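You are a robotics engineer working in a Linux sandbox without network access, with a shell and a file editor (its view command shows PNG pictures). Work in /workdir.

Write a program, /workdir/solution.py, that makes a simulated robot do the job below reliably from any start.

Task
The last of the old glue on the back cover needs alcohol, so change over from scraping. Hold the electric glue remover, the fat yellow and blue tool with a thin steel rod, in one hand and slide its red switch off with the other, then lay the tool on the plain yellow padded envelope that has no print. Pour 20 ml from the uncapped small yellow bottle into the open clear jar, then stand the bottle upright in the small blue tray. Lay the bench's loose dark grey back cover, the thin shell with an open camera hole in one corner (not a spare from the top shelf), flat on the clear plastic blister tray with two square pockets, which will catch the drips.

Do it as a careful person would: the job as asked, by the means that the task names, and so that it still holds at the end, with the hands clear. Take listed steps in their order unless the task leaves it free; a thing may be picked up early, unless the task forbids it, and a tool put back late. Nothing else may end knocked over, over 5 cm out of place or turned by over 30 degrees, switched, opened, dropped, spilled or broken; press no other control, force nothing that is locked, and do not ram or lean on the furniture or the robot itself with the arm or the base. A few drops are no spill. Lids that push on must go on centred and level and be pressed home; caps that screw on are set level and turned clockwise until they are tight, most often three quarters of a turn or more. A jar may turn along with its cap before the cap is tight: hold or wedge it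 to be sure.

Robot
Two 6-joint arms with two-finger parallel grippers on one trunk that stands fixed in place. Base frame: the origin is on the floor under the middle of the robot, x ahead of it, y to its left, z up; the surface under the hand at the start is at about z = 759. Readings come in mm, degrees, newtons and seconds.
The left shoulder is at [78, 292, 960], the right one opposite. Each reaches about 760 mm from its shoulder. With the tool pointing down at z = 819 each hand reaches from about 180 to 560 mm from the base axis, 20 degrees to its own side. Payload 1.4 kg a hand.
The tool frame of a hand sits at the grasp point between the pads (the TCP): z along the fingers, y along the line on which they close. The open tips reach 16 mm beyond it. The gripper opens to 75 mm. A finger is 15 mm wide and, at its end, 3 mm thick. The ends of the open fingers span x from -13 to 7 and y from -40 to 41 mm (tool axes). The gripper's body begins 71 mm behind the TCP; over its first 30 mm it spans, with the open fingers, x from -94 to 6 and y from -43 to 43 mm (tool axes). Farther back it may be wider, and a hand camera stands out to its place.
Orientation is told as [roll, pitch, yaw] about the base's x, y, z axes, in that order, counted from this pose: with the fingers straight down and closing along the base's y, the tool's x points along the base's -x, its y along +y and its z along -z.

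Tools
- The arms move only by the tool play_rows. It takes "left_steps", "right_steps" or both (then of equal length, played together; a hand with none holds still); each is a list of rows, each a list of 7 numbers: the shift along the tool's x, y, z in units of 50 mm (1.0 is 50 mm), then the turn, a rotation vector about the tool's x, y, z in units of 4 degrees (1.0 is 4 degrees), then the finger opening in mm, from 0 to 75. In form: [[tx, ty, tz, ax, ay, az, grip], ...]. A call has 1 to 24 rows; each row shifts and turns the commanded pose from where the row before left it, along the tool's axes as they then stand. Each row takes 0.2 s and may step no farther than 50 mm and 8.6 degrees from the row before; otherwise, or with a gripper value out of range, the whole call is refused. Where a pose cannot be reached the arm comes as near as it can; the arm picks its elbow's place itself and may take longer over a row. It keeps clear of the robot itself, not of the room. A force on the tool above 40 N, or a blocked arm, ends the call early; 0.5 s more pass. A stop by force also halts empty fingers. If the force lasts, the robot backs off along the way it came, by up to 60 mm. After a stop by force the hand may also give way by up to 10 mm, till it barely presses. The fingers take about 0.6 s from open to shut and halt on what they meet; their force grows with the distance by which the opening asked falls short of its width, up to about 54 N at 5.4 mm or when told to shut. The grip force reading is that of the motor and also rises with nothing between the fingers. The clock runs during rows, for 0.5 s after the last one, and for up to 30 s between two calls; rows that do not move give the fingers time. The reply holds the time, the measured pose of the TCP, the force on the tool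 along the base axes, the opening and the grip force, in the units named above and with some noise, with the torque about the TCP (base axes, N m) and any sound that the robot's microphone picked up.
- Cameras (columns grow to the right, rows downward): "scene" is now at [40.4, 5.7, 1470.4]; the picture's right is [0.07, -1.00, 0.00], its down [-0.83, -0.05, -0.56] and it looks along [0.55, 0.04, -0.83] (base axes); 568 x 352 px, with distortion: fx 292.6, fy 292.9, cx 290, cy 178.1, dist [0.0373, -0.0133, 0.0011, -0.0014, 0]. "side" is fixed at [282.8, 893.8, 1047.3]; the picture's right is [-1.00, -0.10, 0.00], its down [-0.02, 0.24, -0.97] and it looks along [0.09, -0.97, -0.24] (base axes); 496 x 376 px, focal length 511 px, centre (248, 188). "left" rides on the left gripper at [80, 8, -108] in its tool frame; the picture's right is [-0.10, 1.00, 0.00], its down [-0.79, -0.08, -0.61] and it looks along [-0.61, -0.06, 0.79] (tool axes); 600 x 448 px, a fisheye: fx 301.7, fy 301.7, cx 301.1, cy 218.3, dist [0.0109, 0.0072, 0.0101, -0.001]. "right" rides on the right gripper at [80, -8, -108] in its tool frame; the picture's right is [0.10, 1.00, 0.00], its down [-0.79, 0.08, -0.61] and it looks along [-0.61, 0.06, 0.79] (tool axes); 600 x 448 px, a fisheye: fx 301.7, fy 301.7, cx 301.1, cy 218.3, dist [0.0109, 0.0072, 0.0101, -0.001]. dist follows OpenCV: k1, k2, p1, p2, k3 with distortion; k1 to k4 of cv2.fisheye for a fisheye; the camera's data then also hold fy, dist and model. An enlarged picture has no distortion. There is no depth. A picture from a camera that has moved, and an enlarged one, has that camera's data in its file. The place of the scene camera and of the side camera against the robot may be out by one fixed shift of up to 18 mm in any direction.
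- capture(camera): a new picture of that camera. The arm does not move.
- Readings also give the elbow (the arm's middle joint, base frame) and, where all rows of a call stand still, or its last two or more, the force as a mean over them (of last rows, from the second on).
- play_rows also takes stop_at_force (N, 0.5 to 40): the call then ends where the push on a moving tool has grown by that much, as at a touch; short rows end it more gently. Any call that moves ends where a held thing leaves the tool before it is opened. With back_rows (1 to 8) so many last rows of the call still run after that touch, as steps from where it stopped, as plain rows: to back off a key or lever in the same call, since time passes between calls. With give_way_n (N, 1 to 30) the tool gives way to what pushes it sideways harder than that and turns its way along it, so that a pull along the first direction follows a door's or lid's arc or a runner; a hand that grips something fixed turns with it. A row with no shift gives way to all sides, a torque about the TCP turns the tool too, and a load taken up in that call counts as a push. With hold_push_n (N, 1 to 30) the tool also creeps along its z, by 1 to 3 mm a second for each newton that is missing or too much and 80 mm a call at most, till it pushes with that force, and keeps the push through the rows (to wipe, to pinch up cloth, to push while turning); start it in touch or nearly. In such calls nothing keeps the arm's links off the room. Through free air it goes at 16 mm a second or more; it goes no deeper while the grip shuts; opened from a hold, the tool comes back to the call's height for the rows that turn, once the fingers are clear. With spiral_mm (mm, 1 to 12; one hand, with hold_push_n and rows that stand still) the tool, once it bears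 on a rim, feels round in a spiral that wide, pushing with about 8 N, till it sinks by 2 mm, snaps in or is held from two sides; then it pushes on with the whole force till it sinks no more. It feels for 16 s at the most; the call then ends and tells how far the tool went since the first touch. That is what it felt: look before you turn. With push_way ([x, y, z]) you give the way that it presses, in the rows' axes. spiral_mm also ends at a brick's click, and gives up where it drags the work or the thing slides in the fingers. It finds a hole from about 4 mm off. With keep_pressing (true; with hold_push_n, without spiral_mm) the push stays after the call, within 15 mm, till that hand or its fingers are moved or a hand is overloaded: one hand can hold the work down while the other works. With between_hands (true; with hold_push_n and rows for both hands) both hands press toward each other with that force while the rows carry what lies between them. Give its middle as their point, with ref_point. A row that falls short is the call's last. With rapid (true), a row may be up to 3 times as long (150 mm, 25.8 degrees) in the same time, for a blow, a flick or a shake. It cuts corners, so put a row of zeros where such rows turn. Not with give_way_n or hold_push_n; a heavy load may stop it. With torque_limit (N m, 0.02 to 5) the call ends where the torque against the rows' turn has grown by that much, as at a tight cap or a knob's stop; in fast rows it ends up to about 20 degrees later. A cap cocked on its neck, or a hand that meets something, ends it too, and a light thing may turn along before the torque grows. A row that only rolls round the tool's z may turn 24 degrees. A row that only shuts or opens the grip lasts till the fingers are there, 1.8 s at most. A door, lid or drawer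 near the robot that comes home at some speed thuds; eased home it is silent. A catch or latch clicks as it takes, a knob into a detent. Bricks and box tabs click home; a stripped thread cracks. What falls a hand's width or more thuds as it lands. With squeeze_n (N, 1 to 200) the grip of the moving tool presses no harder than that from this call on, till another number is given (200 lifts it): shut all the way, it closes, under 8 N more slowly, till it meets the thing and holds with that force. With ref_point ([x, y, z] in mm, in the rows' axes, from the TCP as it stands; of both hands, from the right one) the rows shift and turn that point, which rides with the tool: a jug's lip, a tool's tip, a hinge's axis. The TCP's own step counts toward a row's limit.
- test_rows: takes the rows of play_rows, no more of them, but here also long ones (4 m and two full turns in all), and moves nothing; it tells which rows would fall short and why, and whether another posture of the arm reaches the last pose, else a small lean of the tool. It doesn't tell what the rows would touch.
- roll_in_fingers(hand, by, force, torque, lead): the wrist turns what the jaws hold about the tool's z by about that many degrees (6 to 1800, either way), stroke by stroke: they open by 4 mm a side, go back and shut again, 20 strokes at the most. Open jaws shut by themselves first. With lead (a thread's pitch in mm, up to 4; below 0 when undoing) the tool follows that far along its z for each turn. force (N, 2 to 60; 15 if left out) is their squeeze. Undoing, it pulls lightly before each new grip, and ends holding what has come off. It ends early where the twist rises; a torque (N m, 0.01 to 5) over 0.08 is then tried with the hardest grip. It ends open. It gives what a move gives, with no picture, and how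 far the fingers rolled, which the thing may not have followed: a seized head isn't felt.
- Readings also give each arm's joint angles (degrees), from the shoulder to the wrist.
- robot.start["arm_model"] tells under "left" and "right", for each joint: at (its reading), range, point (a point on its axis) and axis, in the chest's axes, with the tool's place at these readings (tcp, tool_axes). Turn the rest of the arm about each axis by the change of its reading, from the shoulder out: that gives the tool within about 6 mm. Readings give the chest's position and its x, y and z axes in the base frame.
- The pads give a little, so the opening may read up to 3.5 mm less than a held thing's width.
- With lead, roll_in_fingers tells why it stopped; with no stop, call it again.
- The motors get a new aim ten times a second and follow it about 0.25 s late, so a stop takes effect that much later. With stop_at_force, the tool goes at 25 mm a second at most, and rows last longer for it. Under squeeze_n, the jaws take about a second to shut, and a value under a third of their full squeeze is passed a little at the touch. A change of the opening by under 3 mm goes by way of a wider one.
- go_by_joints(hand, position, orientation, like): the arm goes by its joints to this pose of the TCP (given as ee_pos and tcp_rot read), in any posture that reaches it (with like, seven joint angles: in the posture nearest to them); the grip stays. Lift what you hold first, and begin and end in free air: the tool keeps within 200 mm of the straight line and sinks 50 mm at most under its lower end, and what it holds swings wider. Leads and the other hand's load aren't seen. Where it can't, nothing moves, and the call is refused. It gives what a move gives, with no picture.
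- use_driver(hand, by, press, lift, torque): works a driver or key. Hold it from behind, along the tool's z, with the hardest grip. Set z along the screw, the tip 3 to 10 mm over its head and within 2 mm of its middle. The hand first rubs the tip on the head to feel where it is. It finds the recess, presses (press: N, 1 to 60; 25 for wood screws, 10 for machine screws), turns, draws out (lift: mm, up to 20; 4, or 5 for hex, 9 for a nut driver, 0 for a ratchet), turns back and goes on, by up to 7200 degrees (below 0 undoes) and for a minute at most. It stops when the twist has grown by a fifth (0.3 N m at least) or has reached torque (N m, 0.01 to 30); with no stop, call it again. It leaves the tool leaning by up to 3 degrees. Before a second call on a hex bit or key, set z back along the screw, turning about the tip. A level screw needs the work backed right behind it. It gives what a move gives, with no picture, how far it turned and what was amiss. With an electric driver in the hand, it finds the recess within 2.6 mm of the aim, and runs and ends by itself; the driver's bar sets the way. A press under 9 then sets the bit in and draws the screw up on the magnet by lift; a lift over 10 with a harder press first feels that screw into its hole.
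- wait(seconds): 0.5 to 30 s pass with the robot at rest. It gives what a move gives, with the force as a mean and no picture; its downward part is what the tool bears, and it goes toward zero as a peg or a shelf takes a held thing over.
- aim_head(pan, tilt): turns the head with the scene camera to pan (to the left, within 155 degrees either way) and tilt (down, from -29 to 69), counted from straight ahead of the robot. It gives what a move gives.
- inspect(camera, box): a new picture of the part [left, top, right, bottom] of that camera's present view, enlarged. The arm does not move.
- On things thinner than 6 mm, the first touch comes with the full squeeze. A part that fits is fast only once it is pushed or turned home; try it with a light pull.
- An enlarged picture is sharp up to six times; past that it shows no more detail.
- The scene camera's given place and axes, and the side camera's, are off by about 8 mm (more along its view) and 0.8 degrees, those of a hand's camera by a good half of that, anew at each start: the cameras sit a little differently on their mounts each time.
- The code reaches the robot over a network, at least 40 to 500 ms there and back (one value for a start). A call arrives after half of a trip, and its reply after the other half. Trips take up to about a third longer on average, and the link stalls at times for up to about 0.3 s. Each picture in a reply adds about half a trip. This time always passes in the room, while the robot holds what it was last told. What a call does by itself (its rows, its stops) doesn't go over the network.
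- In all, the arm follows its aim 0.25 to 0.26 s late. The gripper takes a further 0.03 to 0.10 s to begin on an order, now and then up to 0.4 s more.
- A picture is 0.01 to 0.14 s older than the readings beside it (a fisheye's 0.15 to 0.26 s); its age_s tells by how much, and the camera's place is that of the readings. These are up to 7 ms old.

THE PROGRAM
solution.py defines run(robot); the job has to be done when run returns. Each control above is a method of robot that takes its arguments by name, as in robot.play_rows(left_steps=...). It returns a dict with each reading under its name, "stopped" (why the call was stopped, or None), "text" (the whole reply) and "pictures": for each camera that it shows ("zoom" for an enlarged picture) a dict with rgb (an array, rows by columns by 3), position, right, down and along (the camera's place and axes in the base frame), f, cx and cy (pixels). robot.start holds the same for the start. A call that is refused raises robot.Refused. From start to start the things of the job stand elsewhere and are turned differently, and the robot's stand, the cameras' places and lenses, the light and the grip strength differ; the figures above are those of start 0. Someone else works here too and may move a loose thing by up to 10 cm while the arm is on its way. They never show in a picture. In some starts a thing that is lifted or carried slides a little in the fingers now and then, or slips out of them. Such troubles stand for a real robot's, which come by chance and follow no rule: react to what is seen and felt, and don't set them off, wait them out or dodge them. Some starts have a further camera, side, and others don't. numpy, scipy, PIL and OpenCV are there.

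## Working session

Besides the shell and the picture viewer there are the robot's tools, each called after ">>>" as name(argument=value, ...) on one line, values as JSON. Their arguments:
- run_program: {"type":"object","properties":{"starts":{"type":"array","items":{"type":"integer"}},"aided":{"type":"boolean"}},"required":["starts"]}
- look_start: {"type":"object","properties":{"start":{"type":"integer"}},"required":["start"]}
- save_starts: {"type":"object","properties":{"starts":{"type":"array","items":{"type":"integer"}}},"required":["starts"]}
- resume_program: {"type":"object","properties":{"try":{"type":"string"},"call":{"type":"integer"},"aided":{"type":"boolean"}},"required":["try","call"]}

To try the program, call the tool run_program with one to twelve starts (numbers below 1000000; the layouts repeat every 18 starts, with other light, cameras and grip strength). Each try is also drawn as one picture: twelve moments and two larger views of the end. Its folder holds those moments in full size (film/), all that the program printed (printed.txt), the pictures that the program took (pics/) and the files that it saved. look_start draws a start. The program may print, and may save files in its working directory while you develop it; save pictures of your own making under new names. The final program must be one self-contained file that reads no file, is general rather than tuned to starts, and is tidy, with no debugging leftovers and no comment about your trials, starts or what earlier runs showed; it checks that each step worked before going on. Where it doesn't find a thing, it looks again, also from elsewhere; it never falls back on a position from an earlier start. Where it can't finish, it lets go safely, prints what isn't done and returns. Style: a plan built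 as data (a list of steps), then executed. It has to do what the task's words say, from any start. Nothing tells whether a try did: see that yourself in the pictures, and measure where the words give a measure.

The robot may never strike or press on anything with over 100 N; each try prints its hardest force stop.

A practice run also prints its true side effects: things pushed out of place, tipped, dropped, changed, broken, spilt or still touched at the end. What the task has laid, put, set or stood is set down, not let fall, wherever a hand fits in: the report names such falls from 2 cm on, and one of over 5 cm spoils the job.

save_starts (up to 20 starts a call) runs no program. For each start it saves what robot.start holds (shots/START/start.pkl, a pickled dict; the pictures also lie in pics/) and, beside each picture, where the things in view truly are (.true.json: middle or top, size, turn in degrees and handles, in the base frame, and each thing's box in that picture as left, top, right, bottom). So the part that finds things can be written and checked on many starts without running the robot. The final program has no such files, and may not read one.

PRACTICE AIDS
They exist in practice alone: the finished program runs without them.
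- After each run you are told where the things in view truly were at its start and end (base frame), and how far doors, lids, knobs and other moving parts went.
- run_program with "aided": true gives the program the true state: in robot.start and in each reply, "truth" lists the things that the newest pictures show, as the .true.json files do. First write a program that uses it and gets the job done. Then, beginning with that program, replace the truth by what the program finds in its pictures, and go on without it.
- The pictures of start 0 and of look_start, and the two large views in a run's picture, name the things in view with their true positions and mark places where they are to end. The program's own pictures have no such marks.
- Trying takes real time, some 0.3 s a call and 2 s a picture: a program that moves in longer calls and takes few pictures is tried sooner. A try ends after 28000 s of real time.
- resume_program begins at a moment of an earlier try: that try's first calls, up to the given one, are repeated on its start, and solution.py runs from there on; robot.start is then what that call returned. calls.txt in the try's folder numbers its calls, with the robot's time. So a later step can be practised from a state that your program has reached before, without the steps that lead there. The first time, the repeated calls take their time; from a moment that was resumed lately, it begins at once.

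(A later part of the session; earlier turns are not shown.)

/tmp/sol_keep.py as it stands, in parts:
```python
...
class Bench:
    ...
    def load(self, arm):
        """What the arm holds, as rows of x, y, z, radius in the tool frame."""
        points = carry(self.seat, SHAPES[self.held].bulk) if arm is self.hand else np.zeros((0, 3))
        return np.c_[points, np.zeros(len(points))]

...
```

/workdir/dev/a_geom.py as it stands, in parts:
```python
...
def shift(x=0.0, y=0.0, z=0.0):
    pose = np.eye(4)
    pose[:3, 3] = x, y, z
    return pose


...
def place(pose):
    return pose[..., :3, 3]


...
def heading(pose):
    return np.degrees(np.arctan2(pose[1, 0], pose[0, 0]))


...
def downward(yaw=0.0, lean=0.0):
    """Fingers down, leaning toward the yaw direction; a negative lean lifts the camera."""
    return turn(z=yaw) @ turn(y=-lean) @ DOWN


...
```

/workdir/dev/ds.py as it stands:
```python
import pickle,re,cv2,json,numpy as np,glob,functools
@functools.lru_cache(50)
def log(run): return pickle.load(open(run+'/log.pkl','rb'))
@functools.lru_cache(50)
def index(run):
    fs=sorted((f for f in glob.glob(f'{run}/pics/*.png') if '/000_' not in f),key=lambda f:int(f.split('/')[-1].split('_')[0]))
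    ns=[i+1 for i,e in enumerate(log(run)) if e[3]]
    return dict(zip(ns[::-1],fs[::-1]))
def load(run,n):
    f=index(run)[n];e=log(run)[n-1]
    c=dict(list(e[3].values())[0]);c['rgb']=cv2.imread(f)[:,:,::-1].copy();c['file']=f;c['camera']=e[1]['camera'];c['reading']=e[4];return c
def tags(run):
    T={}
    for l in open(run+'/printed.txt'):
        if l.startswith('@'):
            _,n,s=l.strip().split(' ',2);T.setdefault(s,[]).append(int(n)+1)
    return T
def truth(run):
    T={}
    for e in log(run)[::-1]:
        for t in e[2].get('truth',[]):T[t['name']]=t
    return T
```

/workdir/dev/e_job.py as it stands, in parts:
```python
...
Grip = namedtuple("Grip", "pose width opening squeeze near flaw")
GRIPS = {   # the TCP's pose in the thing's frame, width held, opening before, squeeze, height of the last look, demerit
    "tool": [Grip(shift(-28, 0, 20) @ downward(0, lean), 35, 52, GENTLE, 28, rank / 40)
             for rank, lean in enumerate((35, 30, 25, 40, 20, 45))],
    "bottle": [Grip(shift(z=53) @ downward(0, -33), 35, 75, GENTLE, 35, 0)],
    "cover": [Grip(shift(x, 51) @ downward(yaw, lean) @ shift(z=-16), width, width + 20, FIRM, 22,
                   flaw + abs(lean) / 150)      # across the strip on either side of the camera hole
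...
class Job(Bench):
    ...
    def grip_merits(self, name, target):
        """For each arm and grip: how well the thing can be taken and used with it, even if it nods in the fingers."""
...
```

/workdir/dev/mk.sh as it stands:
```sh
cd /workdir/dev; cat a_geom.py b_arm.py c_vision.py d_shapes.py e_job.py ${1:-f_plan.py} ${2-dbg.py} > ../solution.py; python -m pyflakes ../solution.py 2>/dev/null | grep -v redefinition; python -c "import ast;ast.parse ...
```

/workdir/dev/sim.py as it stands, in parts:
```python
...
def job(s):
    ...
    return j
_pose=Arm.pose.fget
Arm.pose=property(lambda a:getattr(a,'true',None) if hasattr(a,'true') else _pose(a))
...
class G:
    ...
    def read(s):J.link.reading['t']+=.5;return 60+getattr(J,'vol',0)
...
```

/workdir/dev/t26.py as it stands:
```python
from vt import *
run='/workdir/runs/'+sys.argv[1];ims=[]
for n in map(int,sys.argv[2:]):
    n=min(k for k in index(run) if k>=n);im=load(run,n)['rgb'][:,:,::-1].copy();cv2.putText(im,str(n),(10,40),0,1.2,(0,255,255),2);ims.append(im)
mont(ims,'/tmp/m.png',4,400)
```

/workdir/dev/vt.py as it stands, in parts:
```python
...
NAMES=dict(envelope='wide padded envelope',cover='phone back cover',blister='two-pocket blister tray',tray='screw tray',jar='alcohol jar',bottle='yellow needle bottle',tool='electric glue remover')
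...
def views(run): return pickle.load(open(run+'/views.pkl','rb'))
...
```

>>> run_program(starts=[59,54,51])

```text
start 59: the program ran to its end; ended at 121 s after 64 calls; force stops 0; side effects: none; picture: runs/021_start59/film.png
truly, at the start (base frame, mm): electric glue remover middle [533.0, 179.0, 772.0], turned -38.0 degrees; glue remover switch middle [532.0, 179.0, 787.0], slid to 6.0 (shut 0.0, open 6.0); wide padded envelope middle [410.0, 338.0, 761.0], turned -59.0 degrees; yellow needle bottle middle [325.0, -120.0, 806.0], turned -22.0 degrees; alcohol jar middle [389.0, -3.0, 791.0], turned 6.0 degrees; screw tray middle [281.0, 7.0, 765.0], turned 104.0 degrees; phone back cover middle [256.0, -235.0, 760.0], turned 169.0 degrees; two-pocket blister tray middle [400.0, -277.0, 761.0], turned 168.0 degrees; charging cable middle [535.0, -351.0, 762.0]; replacement screen middle [608.0, -207.0, 761.0], turned -29.0 degrees; clamping rubber band middle [645.0, -295.0, 766.0]; rubber-banded phone middle [645.0, -295.0, 766.0], turned -24.0 degrees; charging plug middle [546.0, -49.0, 767.0], turned -9.0 degrees; glue tube cap middle [680.0, -430.0, 773.0], turned -90.0 degrees; glue tube middle [690.0, -167.0, 772.0], turned -66.0 degrees; SIM tray middle [641.0, -66.0, 763.0], turned -103.0 degrees
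truly, at the end (base frame, mm): electric glue remover middle [533.0, 179.0, 772.0], turned -38.0 degrees; glue remover switch middle [532.0, 179.0, 787.0], slid to 6.0 (shut 0.0, open 6.0); wide padded envelope middle [410.0, 338.0, 761.0], turned -59.0 degrees; yellow needle bottle middle [325.0, -120.0, 806.0], turned -22.0 degrees; alcohol jar middle [389.0, -3.0, 791.0], turned 6.0 degrees; screw tray middle [281.0, 7.0, 765.0], turned 104.0 degrees; phone back cover middle [398.0, -281.0, 764.0], turned 167.0 degrees; two-pocket blister tray middle [398.0, -277.0, 761.0], turned 168.0 degrees; needle cap middle [450.0, 450.0, 783.0], turned -90.0 degrees; jar lid middle [450.0, 550.0, 765.0], turned -90.0 degrees; charging cable middle [535.0, -351.0, 762.0]; solder reel middle [622.0, 600.0, 771.0], turned -90.0 degrees
truly, parts that move: glue remover switch slides from 0 (shut) to 6 (open) mm: 6 at the start, 6 to 6 on the way, 6 at the end

start 54: the program ran to its end; ended at 129 s after 75 calls; force stops 0; side effects: none; picture: runs/021_start54/film.png
truly, at the start (base frame, mm): electric glue remover middle [583.0, 179.0, 772.0], turned -38.0 degrees; wide padded envelope middle [284.0, 321.0, 761.0], turned -171.0 degrees; yellow needle bottle middle [477.0, 3.0, 806.0], turned 17.0 degrees; alcohol jar middle [481.0, 126.0, 791.0], turned -105.0 degrees; screw tray middle [357.0, 145.0, 765.0], turned 178.0 degrees; phone back cover middle [304.0, -244.0, 760.0], turned 8.0 degrees; two-pocket blister tray middle [483.0, -223.0, 762.0], turned -61.0 degrees; charging cable middle [585.0, -346.0, 763.0]; replacement screen middle [658.0, -207.0, 761.0], turned -29.0 degrees; clamping rubber band middle [695.0, -295.0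, 766.0]; rubber-banded phone middle [695.0, -295.0, 766.0], turned -24.0 degrees; charging plug middle [596.0, -49.0, 767.0], turned -9.0 degrees; glue tube cap middle [730.0, -430.0, 773.0], turned -90.0 degrees; glue tube middle [740.0, -167.0, 772.0], turned -66.0 degrees; green screwdriver middle [773.0, -192.0, 766.0], turned 99.0 degrees; screwdriver swivel middle [765.0, -135.0, 769.0], turned to -0.0 degrees (shut 0.0, open 360.0)
truly, at the end (base frame, mm): electric glue remover middle [583.0, 179.0, 772.0], turned -38.0 degrees; wide padded envelope middle [284.0, 321.0, 761.0], turned -171.0 degrees; yellow needle bottle middle [477.0, 3.0, 806.0], turned 17.0 degrees; alcohol jar middle [481.0, 126.0, 791.0], turned -105.0 degrees; screw tray middle [357.0, 145.0, 765.0], turned 178.0 degrees; phone back cover middle [479.0, -226.0, 768.0], turned 119.0 degrees; two-pocket blister tray middle [483.0, -223.0, 762.0], turned -61.0 degrees; needle cap middle [500.0, 450.0, 783.0], turned -90.0 degrees; jar lid middle [500.0, 550.0, 765.0], turned -90.0 degrees; charging cable middle [585.0, -346.0, 764.0]
truly, parts that move: screwdriver swivel turns from 0 (shut) to 360 (open) degrees: -0 at the start, -0 to -0 on the way, -0 at the end; glue remover switch slides from 0 (shut) to 6 (open) mm: 6 at the start, 6 to 6 on the way, 6 at the end

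start 51: the program ran to its end; ended at 138 s after 69 calls; force stops 0; side effects: none; picture: runs/021_start51/film.png
truly, at the start (base frame, mm): electric glue remover middle [583.0, 178.0, 772.0], turned -38.0 degrees; wide padded envelope middle [402.0, 332.0, 761.0], turned 80.0 degrees; yellow needle bottle middle [412.0, -51.0, 806.0], turned 84.0 degrees; alcohol jar middle [381.0, 30.0, 791.0], turned -22.0 degrees; screw tray middle [333.0, -65.0, 765.0], turned 10.0 degrees; phone back cover middle [323.0, -265.0, 760.0], turned -31.0 degrees; two-pocket blister tray middle [470.0, -180.0, 761.0], turned -161.0 degrees; needle cap middle [500.0, 450.0, 783.0], turned -90.0 degrees; charging plug middle [596.0, -49.0, 767.0], turned -9.0 degrees; opened phone middle [611.0, 48.0, 766.0], turned -9.0 degrees; screwdriver swivel middle [642.0, 169.0, 768.0], turned to 0.0 degrees (shut 0.0, open 360.0); glue remover rod middle [644.0, 131.0, 773.0], turned to 42241.7 degrees (shut 0.0, open 360.0)
truly, at the end (base frame, mm): electric glue remover middle [583.0, 178.0, 772.0], turned -38.0 degrees; wide padded envelope middle [402.0, 332.0, 761.0], turned 80.0 degrees; yellow needle bottle middle [412.0, -51.0, 806.0], turned 84.0 degrees; alcohol jar middle [381.0, 30.0, 791.0], turned -22.0 degrees; screw tray middle [333.0, -65.0, 765.0], turned 10.0 degrees; phone back cover middle [466.0, -184.0, 767.0], turned -162.0 degrees; two-pocket blister tray middle [464.0, -182.0, 761.0], turned -163.0 degrees; needle cap middle [500.0, 450.0, 783.0], turned -90.0 degrees; jar lid middle [500.0, 550.0, 765.0], turned -90.0 degrees; charging cable middle [585.0, -353.0, 763.0]
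truly, parts that move: screwdriver swivel turns from 0 (shut) to 360 (open) degrees: 0 at the start, 0 to 0 on the way, 0 at the end; glue remover rod turns from 0 (shut) to 360 (open) degrees: 42241.7 at the start, 42241.7 to 42241.7 on the way, 42241.7 at the end; glue remover switch slides from 0 (shut) to 6 (open) mm: 6 at the start, 6 to 6 on the way, 6 at the end
```

```bash
cd /workdir/dev; for s in 59 54 51; do python sm.py 021_start$s | tail -2; grep -E "  grip \[|mv . (grip|take)" ../runs/021_start$s/log.txt | awk '{if($2=="mv")print $1,$4,"w",$(NF-3),$(NF-2); else print}' | cut -c1-100 | tr '\n' ';'; echo; done; python t26.py 021_start59 $(grep "see cover check" ../runs/021_start59/log.txt | awk '{print $1}' | uniq)
```

```text
  13 TAKE cov:sp1@-11@-21@-1 <low 0.8> cov:ch.87.89
  35 LAY bli:sp.96@6 cov:ch.88 bli:sp.92@4 cov:ch.88 bli:sp.60@3 <low -4.5> bli:sp.63@-0 cov:sp1@4 bli:sp.92@-0
31 grip w 4.3 56.9;32 take w 4.3 57.5;33    grip [-33.5  52.   18.4] z [ -1.   -0.3 -57.3] y [57.3 -0.5 -1. ];34 take w 4.3 56.3;35    grip [-33.5  52.1  18.4] z [ -1.1  -0.4 -57.3] y [57.3 -0.5 -1.1];39    grip [-33.5  51.9  18. ] z [ -1.2  -0.3 -57.3] y [57.3 -0.4 -1.2];42    grip [-33.6  52.   18. ] z [ -1.2  -0.6 -57.3] y [57.3 -0.7 -1.2];58 grip w 12.4 0.0;59 grip w 26.5 0.0;
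  13 TAKE cov:sp1@11@-11@-1 <low 0.6> cov:ch.90.90
  39 LAY bli:sp.93@8 cov:ch.90 bli:sp.87@3 cov:ch.87 bli:sp.53@1 <low -6.5> bli:sp.67@1 cov:sp.97@6 bli:sp.77@0
35 grip w 4.4 53.9;36 take w 4.4 53.9;37    grip [-33.8  51.4  18.2] z [ -0.7  -0.4 -57.3] y [57.3 -0.  -0.7];38 take w 4.4 53.8;39    grip [-33.8  51.3  18. ] z [ -0.7  -0.3 -57.3] y [57.3  0.1 -0.7];44    grip [-33.7  51.6  18.1] z [ -1.3  -0.9 -57.3] y [57.3 -0.3 -1.3];47    grip [-33.6  51.8  18.6] z [ -1.8  -1.  -57.3] y [57.3 -0.4 -1.8];69 grip w 12.3 0.0;70 grip w 26.4 0.1;
  13 TAKE cov:sp1@-31@-11@-2 <low 1.3> cov:ch11
  35 LAY bli:sp.96@0 cov:ch1 bli:sp.66@0 cov:ch.97 bli:sp.17@7 <low -0.8> bli:sp.67@-3 cov:sp.97@4 bli:sp.80@2
31 grip w 4.6 55.0;32 take w 4.6 55.0;33    grip [-33.3  51.2  18.3] z [ -1.9  -0.  -57.3] y [-57.3   0.1   1.9];34 take w 4.6 54.8;35    grip [-33.2  51.3  18.2] z [ -2.    0.  -57.3] y [-57.3   0.1   2. ];40    grip [-33.   51.4  18.3] z [ -2.8  -0.1 -57.2] y [-57.2   0.1   2.8];43    grip [-32.8  51.   17.6] z [ -3.    0.8 -57.2] y [-57.2  -0.6   3. ];63 grip w 12.3 0.0;64 grip w 26.1 0.1;
```

View /tmp/m.png

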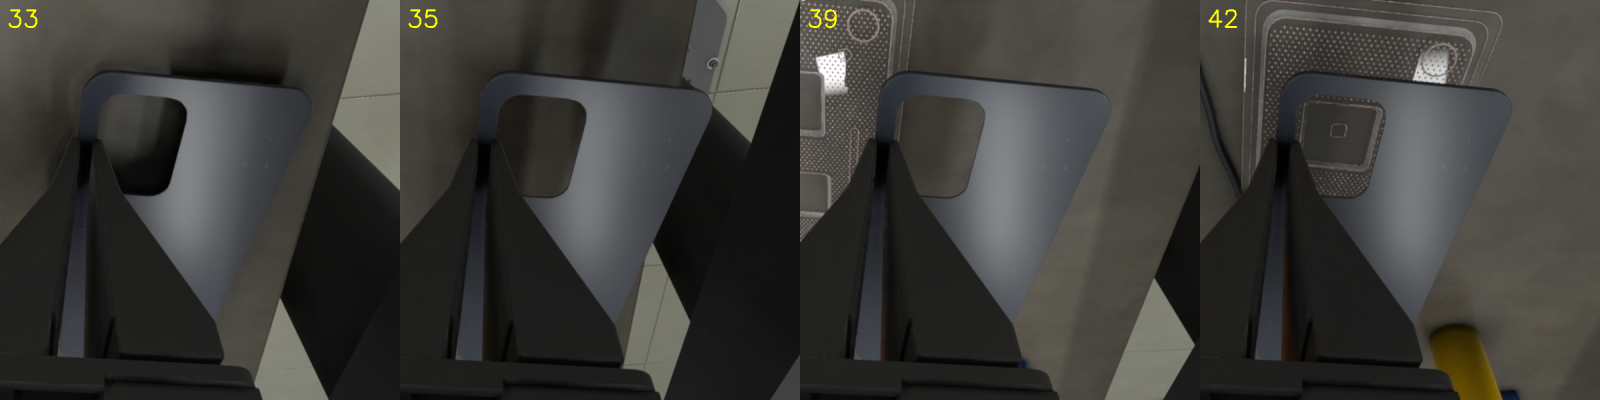

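```bash
cd /workdir/dev; cat > t55.py <<'E'
src=open('sim.py').read();exec(src[:src.index('_pose=Arm')])
for s in range(18):
    j=job(s);line='%2d'%s
    for dx in(0,-15):
        j.things['cover']=shift(dx)@j.things['cover'];m=j.grip_merits('cover','blister')
        w=max((k for k in m if k[1]<10),key=m.get);n=max((k for k in m if k[1]>=10),key=m.get)
        line+=' | wide %s%d %.2f strip %s%d %.2f'%(w[0].name[0],w[1],m[w],n[0].name[0],n[1],m[n])
    print(line)
E
python t55.py
```

```text
 0 | wide r1 1.50 strip r11 1.00 | wide r1 1.50 strip r11 0.83
 1 | wide r6 1.34 strip r16 0.84 | wide r6 1.34 strip r16 0.84
 2 | wide r6 1.34 strip r16 0.84 | wide r6 1.34 strip r12 0.86
 3 | wide r5 0.98 strip r15 0.21 | wide r5 0.63 strip r15 0.15
 4 | wide r1 1.50 strip r11 1.00 | wide r0 1.50 strip r11 1.00
 5 | wide r9 0.06 strip r10 1.00 | wide r9 -1.19 strip r11 1.00
 6 | wide r0 1.50 strip r10 1.00 | wide r0 1.50 strip r14 0.92
 7 | wide r0 1.50 strip r10 1.00 | wide r0 1.50 strip r10 1.00
 8 | wide r1 1.50 strip r19 0.65 | wide r1 1.50 strip r19 -0.58
 9 | wide r0 1.50 strip r10 1.00 | wide r0 1.50 strip r10 1.00
10 | wide r0 1.50 strip r10 1.00 | wide r0 1.50 strip r10 1.00
11 | wide r9 0.80 strip r16 -3.77 | wide r9 -0.45 strip r15 -4.49
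12 | wide r0 1.50 strip r10 1.00 | wide r0 1.50 strip r10 1.00
13 | wide r9 1.34 strip r19 0.84 | wide r9 1.21 strip r19 0.84
14 | wide r6 1.34 strip r16 0.67 | wide r6 1.34 strip r16 0.67
15 | wide r0 1.50 strip r10 1.00 | wide r0 1.50 strip r10 1.00
16 | wide r0 1.43 strip r16 0.75 | wide r2 1.42 strip r12 0.86
17 | wide r0 1.50 strip r10 1.00 | wide r0 1.50 strip r11 0.99
```

```bash
cd /workdir/dev; sed -n 60,90p sim.py | cut -c1-200; cat > t55.py <<'E'
src=open('sim.py').read();exec(src[:src.index('_pose=Arm')])
GRIPS['cover']+=[Grip(shift(-16.3,75.7)@downward(yaw,lean)@shift(z=-16),6,26,200,22,.5+abs(lean)/150) for lean in(0,12,-12,24,-24) for yaw in(0,180)]
for s in (3,5,6,8,11,13):
    j=job(s);line='%2d %s %.0f'%(s,place(j.things['cover'])[:2],heading(j.things['cover']))
    for dx in(0,-15,-15):
        j.things['cover']=shift(dx)@j.things['cover'];m=j.grip_merits('cover','blister');line+=' |'
        for g in range(3):
            w=max((k for k in m if k[1]//10==g),key=m.get);line+=' %s%d %.2f'%(w[0].name[0],w[1],m[w])
    print(line)
E
python t55.py
```

```text
    p=j.things[name]
    try:return _choose(j,arm,goals,name)
    except Trouble:
        j.things[name]=p;G=np.array(goals);S=arm.spheres(G,j.bulk(arm));e=j.access(arm,goals,name);k=e.argmax()
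        m='noway %s %s %s slack %.0f body %.0f '%(arm.name,name,place(p)[:2].round(),arm.slack(G)[k],arm.body_gaps(S)[k])+str({n:int(j.gaps(n,S)[k]) for n in OBSTACLES if j.gaps(n,S)[k]<10 and n not i
        if m not in W:W[m]=(0,'')
        raise
Job.choose=choose
def take(j,n,t):CUR[0]=n;_take(j,n,t);W['hands']=(0,W.get('hands',(0,''))[1]+j.hand.name[0])
Job.take=take
if __name__=='__main__':
  jit=float(sys.argv[1]) if len(sys.argv)>1 else 0;rng=np.random.default_rng(int(sys.argv[2]) if len(sys.argv)>2 else 0)
  for s in (map(int,sys.argv[3:]) if len(sys.argv)>3 else range(18)):
    J=job(s);W={};CUR=[None];t0=time.time()
    if len(J.things)<8:print(s,'missing',set(SHAPES)-set(J.things));continue
    for n in J.things:J.things[n]=shift(*rng.normal(size=2)*jit)@J.things[n]
    for step in PLAN:
        r=carry_out(J,step)
        if r:print('  NOT',step.text,r)
    ok=dict(body=8,slack=4,arms=24,room=15,low=25,tilt=-45,seen=55)
    print(s,'%.0fs'%(time.time()-t0),' '.join('%s=%.0f%s'%(k,v[0],'(%s)'%v[1] if v[0]<ok.get(k,999) and v[1] else '') for k,v in W.items() if k!='rows'))
 3 [ 303. -103.] 72 | r5 0.98 r15 0.21 r28 -0.34 | r5 0.63 r15 0.15 r28 -1.59 | r5 0.64 r15 0.15 r28 -2.84
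 5 [ 256. -235.] 169 | r9 0.06 r10 1.00 r25 0.50 | r9 -1.19 r11 1.00 r25 0.24 | r9 -2.44 r15 0.92 r25 0.19
 6 [ 264. -231.] -29 | r0 1.50 r10 1.00 r20 0.91 | r0 1.50 r14 0.92 r24 0.68 | r0 1.50 r18 0.65 r24 0.57
 8 [ 284. -211.] 27 | r1 1.50 r19 0.65 r24 -0.26 | r1 1.50 r19 -0.58 r24 -0.27 | r5 1.42 r19 -1.83 r24 -0.29
11 [ 230. -274.] 7 | r9 0.80 r16 -3.77 r24 0.18 | r9 -0.45 r15 -4.49 r24 -0.00 | r9 -1.70 r11 -5.21 r24 -0.94
13 [ 298. -119.] 103 | r9 1.34 r19 0.84 r21 -0.93 | r9 1.21 r19 0.84 r21 -2.18 | r9 1.20 r19 0.71 r26 -3.21
```

```bash
cd /workdir/dev; cat > t56.py <<'E'
from vt import *
import glob,json
for run in sorted(glob.glob('/workdir/runs/01[3467]_start*')+glob.glob('/workdir/runs/021_start*')):
    s=int(run.split('start')[1])%18
    T={t['name']:t for f in glob.glob(f'../shots/{s}/pics/*.true.json') for t in json.load(open(f))['things']}
    c=T[NAMES['cover']]['centre']
    if c[0]>305: continue
    P=[V['P'] for V in views(run) if V['name']=='cover' and 'take' in V['who'] and 'spot' in V['who']]
    if P: print(s,int(c[0]),[int(p[0,3]-c[0]) for p in P[:3]],end='; ')
E
python t56.py; echo; sed 's/^def take(j,n,t):CUR\[0\]=n;_take(j,n,t);/def take(j,n,t):CUR[0]=n;_take(j,n,t);print(n,j.grip.width,place(j.hand.pose));/' sim.py > /tmp/sim2.py; python /tmp/sim2.py 0 0 5 2>&1 | cut -c1-150
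```

```text
5 256 [3, 0]; 6 264 [1, 1]; 11 230 [-2, -2]; 13 298 [-4, -3]; 16 295 [-3, -2]; 17 301 [-5, -5]; 0 304 [1, 0]; 2 305 [0, 0]; 3 303 [-2, 0]; 5 256 [-5, -5]; 6 264 [1, 1]; 8 284 [0, 0]; 11 230 [-1, -3]; 13 298 [-3, -4]; 16 295 [-3, -2]; 17 301 [-4, -4]; 0 304 [0, 0]; 2 305 [0, 0]; 3 303 [0, 0]; 6 264 [1, 1]; 0 304 [-1, 0]; 5 256 [2, 0]; 
Traceback (most recent call last):
  File "/tmp/sim2.py", line 3, in <module>
    from vt import *
ModuleNotFoundError: No module named 'vt'
```

```bash
cd /workdir/dev; PYTHONPATH=. python /tmp/sim2.py 0 0 5 2>&1 | cut -c1-150; sh mk.sh
```

```text
Traceback (most recent call last):
  File "/tmp/sim2.py", line 3, in <module>
    from vt import *
  File "/workdir/dev/vt.py", line 2, in <module>
    from ds import *;from mont import mont
    ^^^^^^^^^^^^^^^^
  File "/workdir/dev/ds.py", line 1, in <module>
    import pickle,re,cv2,json,numpy as np,glob,functools
ModuleNotFoundError: No module named 'cv2'
```

>>> run_program(starts=[57,42,59,51,9,22])

```text
start 57: the program ran to its end; ended at 498 s after 352 calls; force stops 0; side effects: none; picture: runs/022_start57/film.png
truly, at the start (base frame, mm): electric glue remover middle [583.0, 179.0, 772.0], turned -38.0 degrees; glue remover switch middle [582.0, 179.0, 787.0], slid to 6.0 (shut 0.0, open 6.0); wide padded envelope middle [347.0, 313.0, 761.0], turned 78.0 degrees; yellow needle bottle middle [428.0, -133.0, 806.0], turned 128.0 degrees; alcohol jar middle [360.0, 147.0, 791.0], turned 82.0 degrees; screw tray middle [389.0, 3.0, 765.0], turned -169.0 degrees; phone back cover middle [303.0, -103.0, 760.0], turned 72.0 degrees; two-pocket blister tray middle [478.0, -288.0, 761.0], turned -91.0 degrees; charging cable middle [586.0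, -347.0, 763.0]; replacement screen middle [658.0, -207.0, 761.0], turned -29.0 degrees; clamping rubber band middle [695.0, -295.0, 766.0]; rubber-banded phone middle [695.0, -295.0, 766.0], turned -24.0 degrees; charging plug middle [596.0, -49.0, 767.0], turned -9.0 degrees; charging board middle [652.0, -95.0, 761.0], turned -94.0 degrees; glue tube cap middle [730.0, -430.0, 773.0], turned -90.0 degrees; needle cap middle [500.0, 450.0, 783.0], turned -90.0 degrees
truly, at the end (base frame, mm): electric glue remover middle [344.0, 313.0, 774.0], turned -27.0 degrees; wide padded envelope middle [348.0, 309.0, 760.0], turned 78.0 degrees; yellow needle bottle middle [387.0, 2.0, 809.0], turned -81.0 degrees; alcohol jar middle [360.0, 147.0, 791.0], turned 82.0 degrees; screw tray middle [390.0, 3.0, 765.0], turned -169.0 degrees; phone back cover middle [478.0, -293.0, 767.0], turned 89.0 degrees; two-pocket blister tray middle [479.0, -287.0, 761.0], turned -91.0 degrees; needle cap middle [500.0, 450.0, 783.0], turned -90.0 degrees; glue remover rod middle [413.0, 278.0, 775.0], turned to 674944.3 degrees (shut 0.0, open 360.0); jar lid middle [500.0, 550.0, 765.0], turned -90.0 degrees; charging cable middle [586.0, -347.0, 763.0]
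truly, parts that move: glue remover switch slides from 0 (shut) to 6 (open) mm: 6 at the start, -0 to 6 on the way, 0 at the end; screwdriver swivel turns from 0 (shut) to 360 (open) degrees: 0 at the start, 0 to 0 on the way, 0 at the end; glue remover rod turns from 0 (shut) to 360 (open) degrees: 280999 at the start, 280999 to 674944 on the way, 674944 at the end
Done: 19.0 of 20 ml poured

start 42: the program ran to its end; ended at 570 s after 326 calls; force stops 0; side effects: none; picture: runs/022_start42/film.png
truly, at the start (base frame, mm): electric glue remover middle [533.0, 229.0, 772.0], turned -38.0 degrees; glue remover switch middle [532.0, 229.0, 787.0], slid to 6.0 (shut 0.0, open 6.0); wide padded envelope middle [271.0, 395.0, 761.0], turned 140.0 degrees; yellow needle bottle middle [411.0, 56.0, 806.0], turned -106.0 degrees; alcohol jar middle [381.0, 168.0, 791.0], turned -165.0 degrees; screw tray middle [276.0, 153.0, 765.0], turned 55.0 degrees; phone back cover middle [264.0, -231.0, 760.0], turned -29.0 degrees; two-pocket blister tray middle [405.0, -169.0, 763.0], turned 166.0 degrees; charging cable middle [535.0, -299.0, 764.0]; clamping rubber band middle [645.0, -245.0, 766.0]; rubber-banded phone middle [645.0, -245.0, 766.0], turned -24.0 degrees; replacement screen middle [608.0, -157.0, 761.0], turned -29.0 degrees; glue tube cap middle [680.0, -380.0, 773.0], turned -90.0 degrees; charging board middle [602.0, -45.0, 761.0], turned -94.0 degrees; needle cap middle [450.0, 500.0, 783.0], turned -90.0 degrees; charging plug middle [546.0, 1.0, 767.0], turned -9.0 degrees
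truly, at the end (base frame, mm): electric glue remover middle [278.0, 395.0, 774.0], turned 64.0 degrees; wide padded envelope middle [271.0, 395.0, 760.0], turned 140.0 degrees; yellow needle bottle middle [276.0, 157.0, 809.0], turned -87.0 degrees; alcohol jar middle [381.0, 168.0, 791.0], turned -165.0 degrees; screw tray middle [276.0, 153.0, 765.0], turned 55.0 degrees; phone back cover middle [402.0, -174.0, 764.0], turned -14.0 degrees; two-pocket blister tray middle [400.0, -170.0, 761.0], turned 168.0 degrees; glue remover rod middle [311.0, 465.0, 775.0], turned to 1068805.7 degrees (shut 0.0, open 360.0); needle cap middle [450.0, 500.0, 783.0], turned -90.0 degrees; jar lid middle [450.0, 600.0, 765.0], turned -90.0 degrees; charging cable middle [535.0, -301.0, 762.0]; microfibre cloth middle [598.0, -655.0, 761.0]
truly, parts that move: glue remover switch slides from 0 (shut) to 6 (open) mm: 6 at the start, -0 to 6 on the way, 0 at the end; screwdriver swivel turns from 0 (shut) to 360 (open) degrees: 0 at the start, 0 to 0 on the way, 0 at the end; glue remover rod turns from 0 (shut) to 360 (open) degrees: 294101 at the start, 294101 to 1.06881e+06 on the way, 1.06881e+06 at the end; charging port slides from 0 (shut) to 0 (open) mm: 0 at the start, 0 to 0 on the way, 0 at the end
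31 take the tool is not in the hand
Done: 20.4 of 20 ml poured

start 59: the program ran to its end; ended at 506 s after 321 calls; force stops 0; side effects: none; picture: runs/022_start59/film.png
truly, at the start (base frame, mm): electric glue remover middle [533.0, 179.0, 772.0], turned -38.0 degrees; glue remover switch middle [532.0, 179.0, 787.0], slid to 6.0 (shut 0.0, open 6.0); wide padded envelope middle [410.0, 338.0, 761.0], turned -59.0 degrees; yellow needle bottle middle [325.0, -120.0, 806.0], turned -22.0 degrees; alcohol jar middle [389.0, -3.0, 791.0], turned 6.0 degrees; screw tray middle [281.0, 7.0, 765.0], turned 104.0 degrees; phone back cover middle [256.0, -235.0, 760.0], turned 169.0 degrees; two-pocket blister tray middle [400.0, -277.0, 761.0], turned 168.0 degrees; charging cable middle [535.0, -351.0, 762.0]; replacement screen middle [608.0, -207.0, 761.0], turned -29.0 degrees; clamping rubber band middle [645.0, -295.0, 766.0]; rubber-banded phone middle [645.0, -295.0, 766.0], turned -24.0 degrees; charging plug middle [546.0, -49.0, 767.0], turned -9.0 degrees; glue tube cap middle [680.0, -430.0, 773.0], turned -90.0 degrees; glue tube middle [690.0, -167.0, 772.0], turned -66.0 degrees; SIM tray middle [641.0, -66.0, 763.0], turned -103.0 degrees
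truly, at the end (base frame, mm): electric glue remover middle [410.0, 336.0, 774.0], turned 31.0 degrees; wide padded envelope middle [410.0, 338.0, 760.0], turned -59.0 degrees; yellow needle bottle middle [282.0, 10.0, 809.0], turned -45.0 degrees; alcohol jar middle [389.0, -3.0, 791.0], turned 6.0 degrees; screw tray middle [281.0, 7.0, 765.0], turned 104.0 degrees; phone back cover middle [398.0, -283.0, 764.0], turned 168.0 degrees; two-pocket blister tray middle [397.0, -277.0, 761.0], turned 168.0 degrees; needle cap middle [450.0, 450.0, 783.0], turned -90.0 degrees; jar lid middle [450.0, 550.0, 765.0], turned -90.0 degrees; glue remover rod middle [476.0, 376.0, 775.0], turned to 637825.9 degrees (shut 0.0, open 360.0); charging cable middle [535.0, -351.0, 762.0]; solder reel middle [622.0, 600.0, 771.0], turned -90.0 degrees
truly, parts that move: glue remover switch slides from 0 (shut) to 6 (open) mm: 6 at the start, -0 to 6 on the way, 0 at the end; screwdriver swivel turns from 0 (shut) to 360 (open) degrees: 0 at the start, 0 to 0 on the way, 0 at the end; glue remover rod turns from 0 (shut) to 360 (open) degrees: 283587 at the start, 283587 to 637826 on the way, 637826 at the end; charging port slides from 0 (shut) to 0 (open) mm: 0 at the start, 0 to 0 on the way, 0 at the end
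Done: 19.6 of 20 ml poured
261 take the cover is no longer where it was seen

start 51: the program ran to its end; ended at 496 s after 317 calls; force stops 0; side effects: none; picture: runs/022_start51/film.png
truly, at the start (base frame, mm): electric glue remover middle [583.0, 178.0, 772.0], turned -38.0 degrees; wide padded envelope middle [402.0, 332.0, 761.0], turned 80.0 degrees; yellow needle bottle middle [412.0, -51.0, 806.0], turned 84.0 degrees; alcohol jar middle [381.0, 30.0, 791.0], turned -22.0 degrees; screw tray middle [333.0, -65.0, 765.0], turned 10.0 degrees; phone back cover middle [323.0, -265.0, 760.0], turned -31.0 degrees; two-pocket blister tray middle [470.0, -180.0, 761.0], turned -161.0 degrees; needle cap middle [500.0, 450.0, 783.0], turned -90.0 degrees; charging plug middle [596.0, -49.0, 767.0], turned -9.0 degrees; opened phone middle [611.0, 48.0, 766.0], turned -9.0 degrees; screwdriver swivel middle [642.0, 169.0, 768.0], turned to 0.0 degrees (shut 0.0, open 360.0); glue remover rod middle [644.0, 131.0, 773.0], turned to 42241.7 degrees (shut 0.0, open 360.0)
truly, at the end (base frame, mm): electric glue remover middle [402.0, 333.0, 774.0], turned -10.0 degrees; wide padded envelope middle [402.0, 332.0, 760.0], turned 80.0 degrees; yellow needle bottle middle [332.0, -64.0, 809.0], turned 72.0 degrees; alcohol jar middle [381.0, 30.0, 791.0], turned -22.0 degrees; screw tray middle [333.0, -65.0, 765.0], turned 10.0 degrees; phone back cover middle [478.0, -183.0, 766.0], turned 19.0 degrees; two-pocket blister tray middle [480.0, -179.0, 761.0], turned -162.0 degrees; needle cap middle [500.0, 450.0, 783.0], turned -90.0 degrees; jar lid middle [500.0, 550.0, 765.0], turned -90.0 degrees; glue remover rod middle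 [478.0, 319.0, 775.0], turned to 680711.7 degrees (shut 0.0, open 360.0); charging cable middle [587.0, -352.0, 764.0]
truly, parts that move: screwdriver swivel turns from 0 (shut) to 360 (open) degrees: 0 at the start, 0 to 0 on the way, 0 at the end; glue remover rod turns from 0 (shut) to 360 (open) degrees: 42241.7 at the start, 42241.7 to 680712 on the way, 680712 at the end; glue remover switch slides from 0 (shut) to 6 (open) mm: 6 at the start, 0 to 6 on the way, 0 at the end; charging port slides from 0 (shut) to 0 (open) mm: -0 at the start, -0 to -0 on the way, -0 at the end
Done: 19.3 of 20 ml poured

start 9: the program ran to its end; ended at 431 s after 311 calls; force stops 0; side effects: none; picture: runs/022_start9/film.png
truly, at the start (base frame, mm): electric glue remover middle [683.0, 78.0, 772.0], turned -38.0 degrees; wide padded envelope middle [460.0, 213.0, 761.0], turned -100.0 degrees; yellow needle bottle middle [502.0, -18.0, 806.0], turned 50.0 degrees; alcohol jar middle [445.0, 62.0, 791.0], turned 2.0 degrees; screw tray middle [408.0, -36.0, 765.0], turned -106.0 degrees; phone back cover middle [414.0, -352.0, 760.0], turned -43.0 degrees; two-pocket blister tray middle [579.0, -328.0, 761.0], turned -6.0 degrees; jar lid middle [600.0, 450.0, 765.0], turned -90.0 degrees; needle cap middle [600.0, 350.0, 783.0], turned -90.0 degrees
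truly, at the end (base frame, mm): electric glue remover middle [457.0, 213.0, 774.0], turned -9.0 degrees; wide padded envelope middle [460.0, 213.0, 760.0], turned -100.0 degrees; yellow needle bottle middle [403.0, -35.0, 809.0], turned 47.0 degrees; alcohol jar middle [445.0, 62.0, 791.0], turned 2.0 degrees; screw tray middle [409.0, -36.0, 765.0], turned -106.0 degrees; phone back cover middle [579.0, -329.0, 766.0], turned 173.0 degrees; two-pocket blister tray middle [584.0, -325.0, 761.0], turned -5.0 degrees; jar lid middle [600.0, 450.0, 765.0], turned -90.0 degrees; needle cap middle [600.0, 350.0, 783.0], turned -90.0 degrees; glue remover rod middle [533.0, 201.0, 775.0], turned to 643864.9 degrees (shut 0.0, open 360.0)
truly, parts that move: glue remover switch slides from 0 (shut) to 6 (open) mm: 6 at the start, -0 to 6 on the way, 0 at the end; glue remover rod turns from 0 (shut) to 360 (open) degrees: 280028 at the start, 280028 to 643865 on the way, 643865 at the end; screwdriver swivel turns from 0 (shut) to 360 (open) degrees: 0 at the start, 0 to 0 on the way, 0 at the end; charging port slides from 0 (shut) to 0 (open) mm: -0 at the start, -0 to -0 on the way, -0 at the end
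Done: 19.0 of 20 ml poured

start 22: the program ran to its end; ended at 361 s after 263 calls; force stops 0; side effects: bottle yellow is still touched; picture: runs/022_start22/film.png
truly, at the start (base frame, mm): electric glue remover middle [633.0, 179.0, 772.0], turned -38.0 degrees; wide padded envelope middle [422.0, 328.0, 761.0], turned 32.0 degrees; yellow needle bottle middle [393.0, -68.0, 806.0], turned -110.0 degrees; alcohol jar middle [468.0, -18.0, 791.0], turned -171.0 degrees; screw tray middle [378.0, 109.0, 765.0], turned 53.0 degrees; phone back cover middle [323.0, -272.0, 760.0], turned 14.0 degrees; two-pocket blister tray middle [510.0, -218.0, 761.0], turned 37.0 degrees; charging cable middle [636.0, -351.0, 763.0]; replacement screen middle [708.0, -207.0, 761.0], turned -29.0 degrees; clamping rubber band middle [745.0, -295.0, 766.0]; rubber-banded phone middle [745.0, -295.0, 766.0], turned -24.0 degrees; charging plug middle [646.0, -49.0, 767.0], turned -9.0 degrees; needle cap middle [550.0, 450.0, 783.0], turned -90.0 degrees; jar lid middle [550.0, 550.0, 765.0], turned -90.0 degrees; glue tube cap middle [780.0, -430.0, 773.0], turned -90.0 degrees; glue tube middle [790.0, -167.0, 772.0], turned -66.0 degrees
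truly, at the end (base frame, mm): electric glue remover middle [423.0, 326.0, 774.0], turned -57.0 degrees; wide padded envelope middle [422.0, 328.0, 760.0], turned 32.0 degrees; yellow needle bottle middle [403.0, 34.0, 930.0], turned -119.0 degrees; alcohol jar middle [468.0, -18.0, 791.0], turned -171.0 degrees; screw tray middle [378.0, 109.0, 765.0], turned 53.0 degrees; phone back cover middle [323.0, -272.0, 760.0], turned 14.0 degrees; two-pocket blister tray middle [510.0, -218.0, 761.0], turned 37.0 degrees; glue remover rod middle [465.0, 261.0, 775.0], turned to 657797.8 degrees (shut 0.0, open 360.0); charging plug middle [646.0, -49.0, 767.0], turned -9.0 degrees; opened phone middle [661.0, 48.0, 766.0], turned -9.0 degrees; red silicone mat top [738.0, 25.0, 762.0], turned -90.0 degrees; screwdriver swivel middle [692.0, 169.0, 768.0], turned to 0.0 degrees (shut 0.0, open 360.0); camera bezel middle [725.0, 79.0, 764.0], turned -10.0 degrees; tiny screw middle [733.0, 42.0, 763.0], turned 23.0 degrees; tiny screw middle [743.0, 37.0, 763.0], turned -68.0 degrees; red-capped screwdriver middle [754.0, 174.0, 765.0], turned -176.0 degrees
truly, parts that move: glue remover switch slides from 0 (shut) to 6 (open) mm: 6 at the start, 0 to 6 on the way, 0 at the end; screwdriver swivel turns from 0 (shut) to 360 (open) degrees: 0 at the start, 0 to 0 on the way, 0 at the end; glue remover rod turns from 0 (shut) to 360 (open) degrees: 283641 at the start, 283641 to 657798 on the way, 657798 at the end; charging port slides from 0 (shut) to 0 (open) mm: -0 at the start, -0 to -0 on the way, -0 at the end
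Done: 22.8 of 20 ml poured
240 pour the right arm was stopped on its way
241 pour the left arm was stopped on its way
243 pour the left arm was stopped on its way
245 pour the left arm was stopped on its way
Not done: pour 20 ml into the jar (the left arm was stopped on its way)
246 lay the left arm was stopped on its way
247 lay the left arm was stopped on its way
249 lay the left arm was stopped on its way
251 lay the left arm was stopped on its way
Not done: stand the bottle in the blue tray (the left arm was stopped on its way)
Not done: lay the back cover on the blister tray (the right arm was stopped on its way)
Not done: take the hands clear (the right arm was stopped on its way)
```

```bash
cd /workdir/dev; wc -l *.py | tail -n 40; grep -n "" /workdir/runs/022_start22/log.txt | tail -n 70 | cut -c1-330
```

```text
    12 t28.py
    14 t29.py
    22 t3.py
     7 t30.py
    14 t31.py
     6 t32.py
    15 t33.py
     9 t34.py
     8 t35.py
     7 t36.py
     7 t37.py
    21 t38.py
    23 t39.py
     6 t4.py
    13 t40.py
     8 t41.py
    12 t42.py
    13 t43.py
    12 t44.py
     7 t45.py
    21 t46.py
    18 t47.py
    19 t48.py
    10 t49.py
    17 t5.py
    26 t50.py
    26 t51.py
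    19 t52.py
    14 t53.py
    10 t54.py
     9 t55.py
     9 t56.py
    16 t6.py
    17 t7.py
    27 t8.py
    12 t9.py
     5 v.py
    56 vt.py
    11 x_roll.py
  3579 total
358:249 >> park ['right'] cpu 150 wall 864
359:250    mv r travel 11 at [ 230.7 -151.7  984.8] lag [0. 0. 0.] [-0. -0.  0.] F [-0.3, -0.1, -1.8] w 75.2 0.1 t 348.0
360:250 !! park Trouble('the right arm was stopped on its way')
361:250 !! clear_away Trouble('the right arm was stopped on its way')
362:250 >> lay ['bottle', 'tray'] cpu 150 wall 866
363:250 >> look ['left', 'tray', ''] cpu 150 wall 866
364:251    mv l travel 11 at [401.1  29.7 932.2] lag [0. 0. 0.] [ 0. -0.  0.] F [3.0, -3.8, 0.4] w 33.0 45.2 t 349.1
365:251 !! look Trouble('the left arm was stopped on its way')
366:251 !! lay Trouble('the left arm was stopped on its way')
367:251 >> clear_away [] cpu 150 wall 868
368:251 >> park ['right'] cpu 150 wall 868
369:252    mv r travel 11 at [ 230.7 -151.7  984.9] lag [0. 0. 0.] [-0. -0.  0.] F [-0.9, -0.4, -1.9] w 75.2 0.2 t 350.1
370:252 !! park Trouble('the right arm was stopped on its way')
371:252 !! clear_away Trouble('the right arm was stopped on its way')
372:252 >> clear_away [] cpu 150 wall 870
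373:252 >> park ['right'] cpu 150 wall 870
374:253    mv r travel 11 at [ 230.8 -151.6  984.9] lag [0. 0. 0.] [-0. -0.  0.] F [-1.6, -0.5, -1.1] w 75.2 0.1 t 351.1
375:253 !! park Trouble('the right arm was stopped on its way')
376:253 !! clear_away Trouble('the right arm was stopped on its way')
377:253 >> clear_away [] cpu 150 wall 872
378:253 >> park ['right'] cpu 150 wall 872
379:254    mv r travel 11 at [ 231.7 -152.9  985.1] lag [0. 0. 0.] [ 0. -0. -0.] F [-1.2, -0.2, -1.2] w 75.2 0.1 t 352.1
380:254 !! park Trouble('the right arm was stopped on its way')
381:254 !! clear_away Trouble('the right arm was stopped on its way')
382:254 >> clear_away [] cpu 150 wall 873
383:254 >> park ['right'] cpu 150 wall 873
384:255    mv r travel 11 at [ 231.7 -152.9  985.2] lag [0. 0. 0.] [ 0. -0. -0.] F [-1.6, -0.2, -1.7] w 75.2 0.0 t 353.1
385:255 !! park Trouble('the right arm was stopped on its way')
386:255 !! clear_away Trouble('the right arm was stopped on its way')
387:255 >> clear_away [] cpu 150 wall 875
388:255 >> park ['right'] cpu 150 wall 875
389:256    mv r travel 11 at [ 231.7 -152.9  985.2] lag [0. 0. 0.] [ 0. -0. -0.] F [-2.3, 0.2, -0.8] w 75.2 0.1 t 354.0
390:256 !! park Trouble('the right arm was stopped on its way')
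391:256 !! clear_away Trouble('the right arm was stopped on its way')
392:256 >> clear_away [] cpu 150 wall 877
393:256 >> park ['right'] cpu 150 wall 877
394:257    mv r travel 11 at [ 231.8 -152.9  985.2] lag [0. 0. 0.] [ 0. -0. -0.] F [-1.8, -0.7, -1.8] w 75.2 0.1 t 355.1
395:257 !! park Trouble('the right arm was stopped on its way')
396:257 !! clear_away Trouble('the right arm was stopped on its way')
397:257 >> clear_away [] cpu 151 wall 879
398:257 >> park ['right'] cpu 151 wall 879
399:258    mv r travel 11 at [ 231.8 -152.9  985.3] lag [0. 0. 0.] [-0. -0.  0.] F [-2.5, -0.6, -1.4] w 75.2 0.1 t 356.0
400:258 !! park Trouble('the right arm was stopped on its way')
401:258 !! clear_away Trouble('the right arm was stopped on its way')
402:258 >> clear_away [] cpu 151 wall 881
403:258 >> park ['right'] cpu 151 wall 881
404:259    mv r travel 11 at [ 231.8 -152.9  985.3] lag [0. 0. 0.] [-0. -0.  0.] F [-0.5, -0.3, -0.7] w 75.2 0.0 t 357.0
405:259 !! park Trouble('the right arm was stopped on its way')
406:259 !! clear_away Trouble('the right arm was stopped on its way')
407:259 >> clear_away [] cpu 151 wall 883
408:259 >> park ['right'] cpu 151 wall 883
409:260    mv r travel 11 at [ 231.8 -152.8  985.3] lag [0. 0. 0.] [-0. -0.  0.] F [-0.8, -0.6, -0.8] w 75.2 0.2 t 358.0
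410:260 !! park Trouble('the right arm was stopped on its way')
411:260 !! clear_away Trouble('the right arm was stopped on its way')
412:260 >> clear_away [] cpu 151 wall 885
413:260 >> park ['right'] cpu 151 wall 885
414:261    mv r travel 11 at [ 231.9 -152.8  985.3] lag [0. 0. 0.] [-0. -0.  0.] F [-1.2, -0.7, -1.3] w 75.2 0.0 t 359.1
415:261 !! park Trouble('the right arm was stopped on its way')
416:261 !! clear_away Trouble('the right arm was stopped on its way')
417:261 >> clear_away [] cpu 151 wall 887
418:261 >> park ['right'] cpu 151 wall 887
419:262    mv r travel 11 at [ 231.9 -152.8  985.4] lag [0. 0. 0.] [-0. -0.  0.] F [-1.5, -1.0, -1.6] w 75.2 0.0 t 360.1
420:262 !! park Trouble('the right arm was stopped on its way')
421:262 !! clear_away Trouble('the right arm was stopped on its way')
422:262 >> clear_away [] cpu 151 wall 889
423:262 >> park ['right'] cpu 151 wall 889
424:263    mv r travel 11 at [ 231.9 -152.8  985.4] lag [0. 0. 0.] [-0. -0.  0.] F [-1.6, -0.2, -1.1] w 75.2 0.0 t 361.0
425:263 !! park Trouble('the right arm was stopped on its way')
426:263 !! clear_away Trouble('the right arm was stopped on its way')
427:263 end cpu 151 wall 891
```

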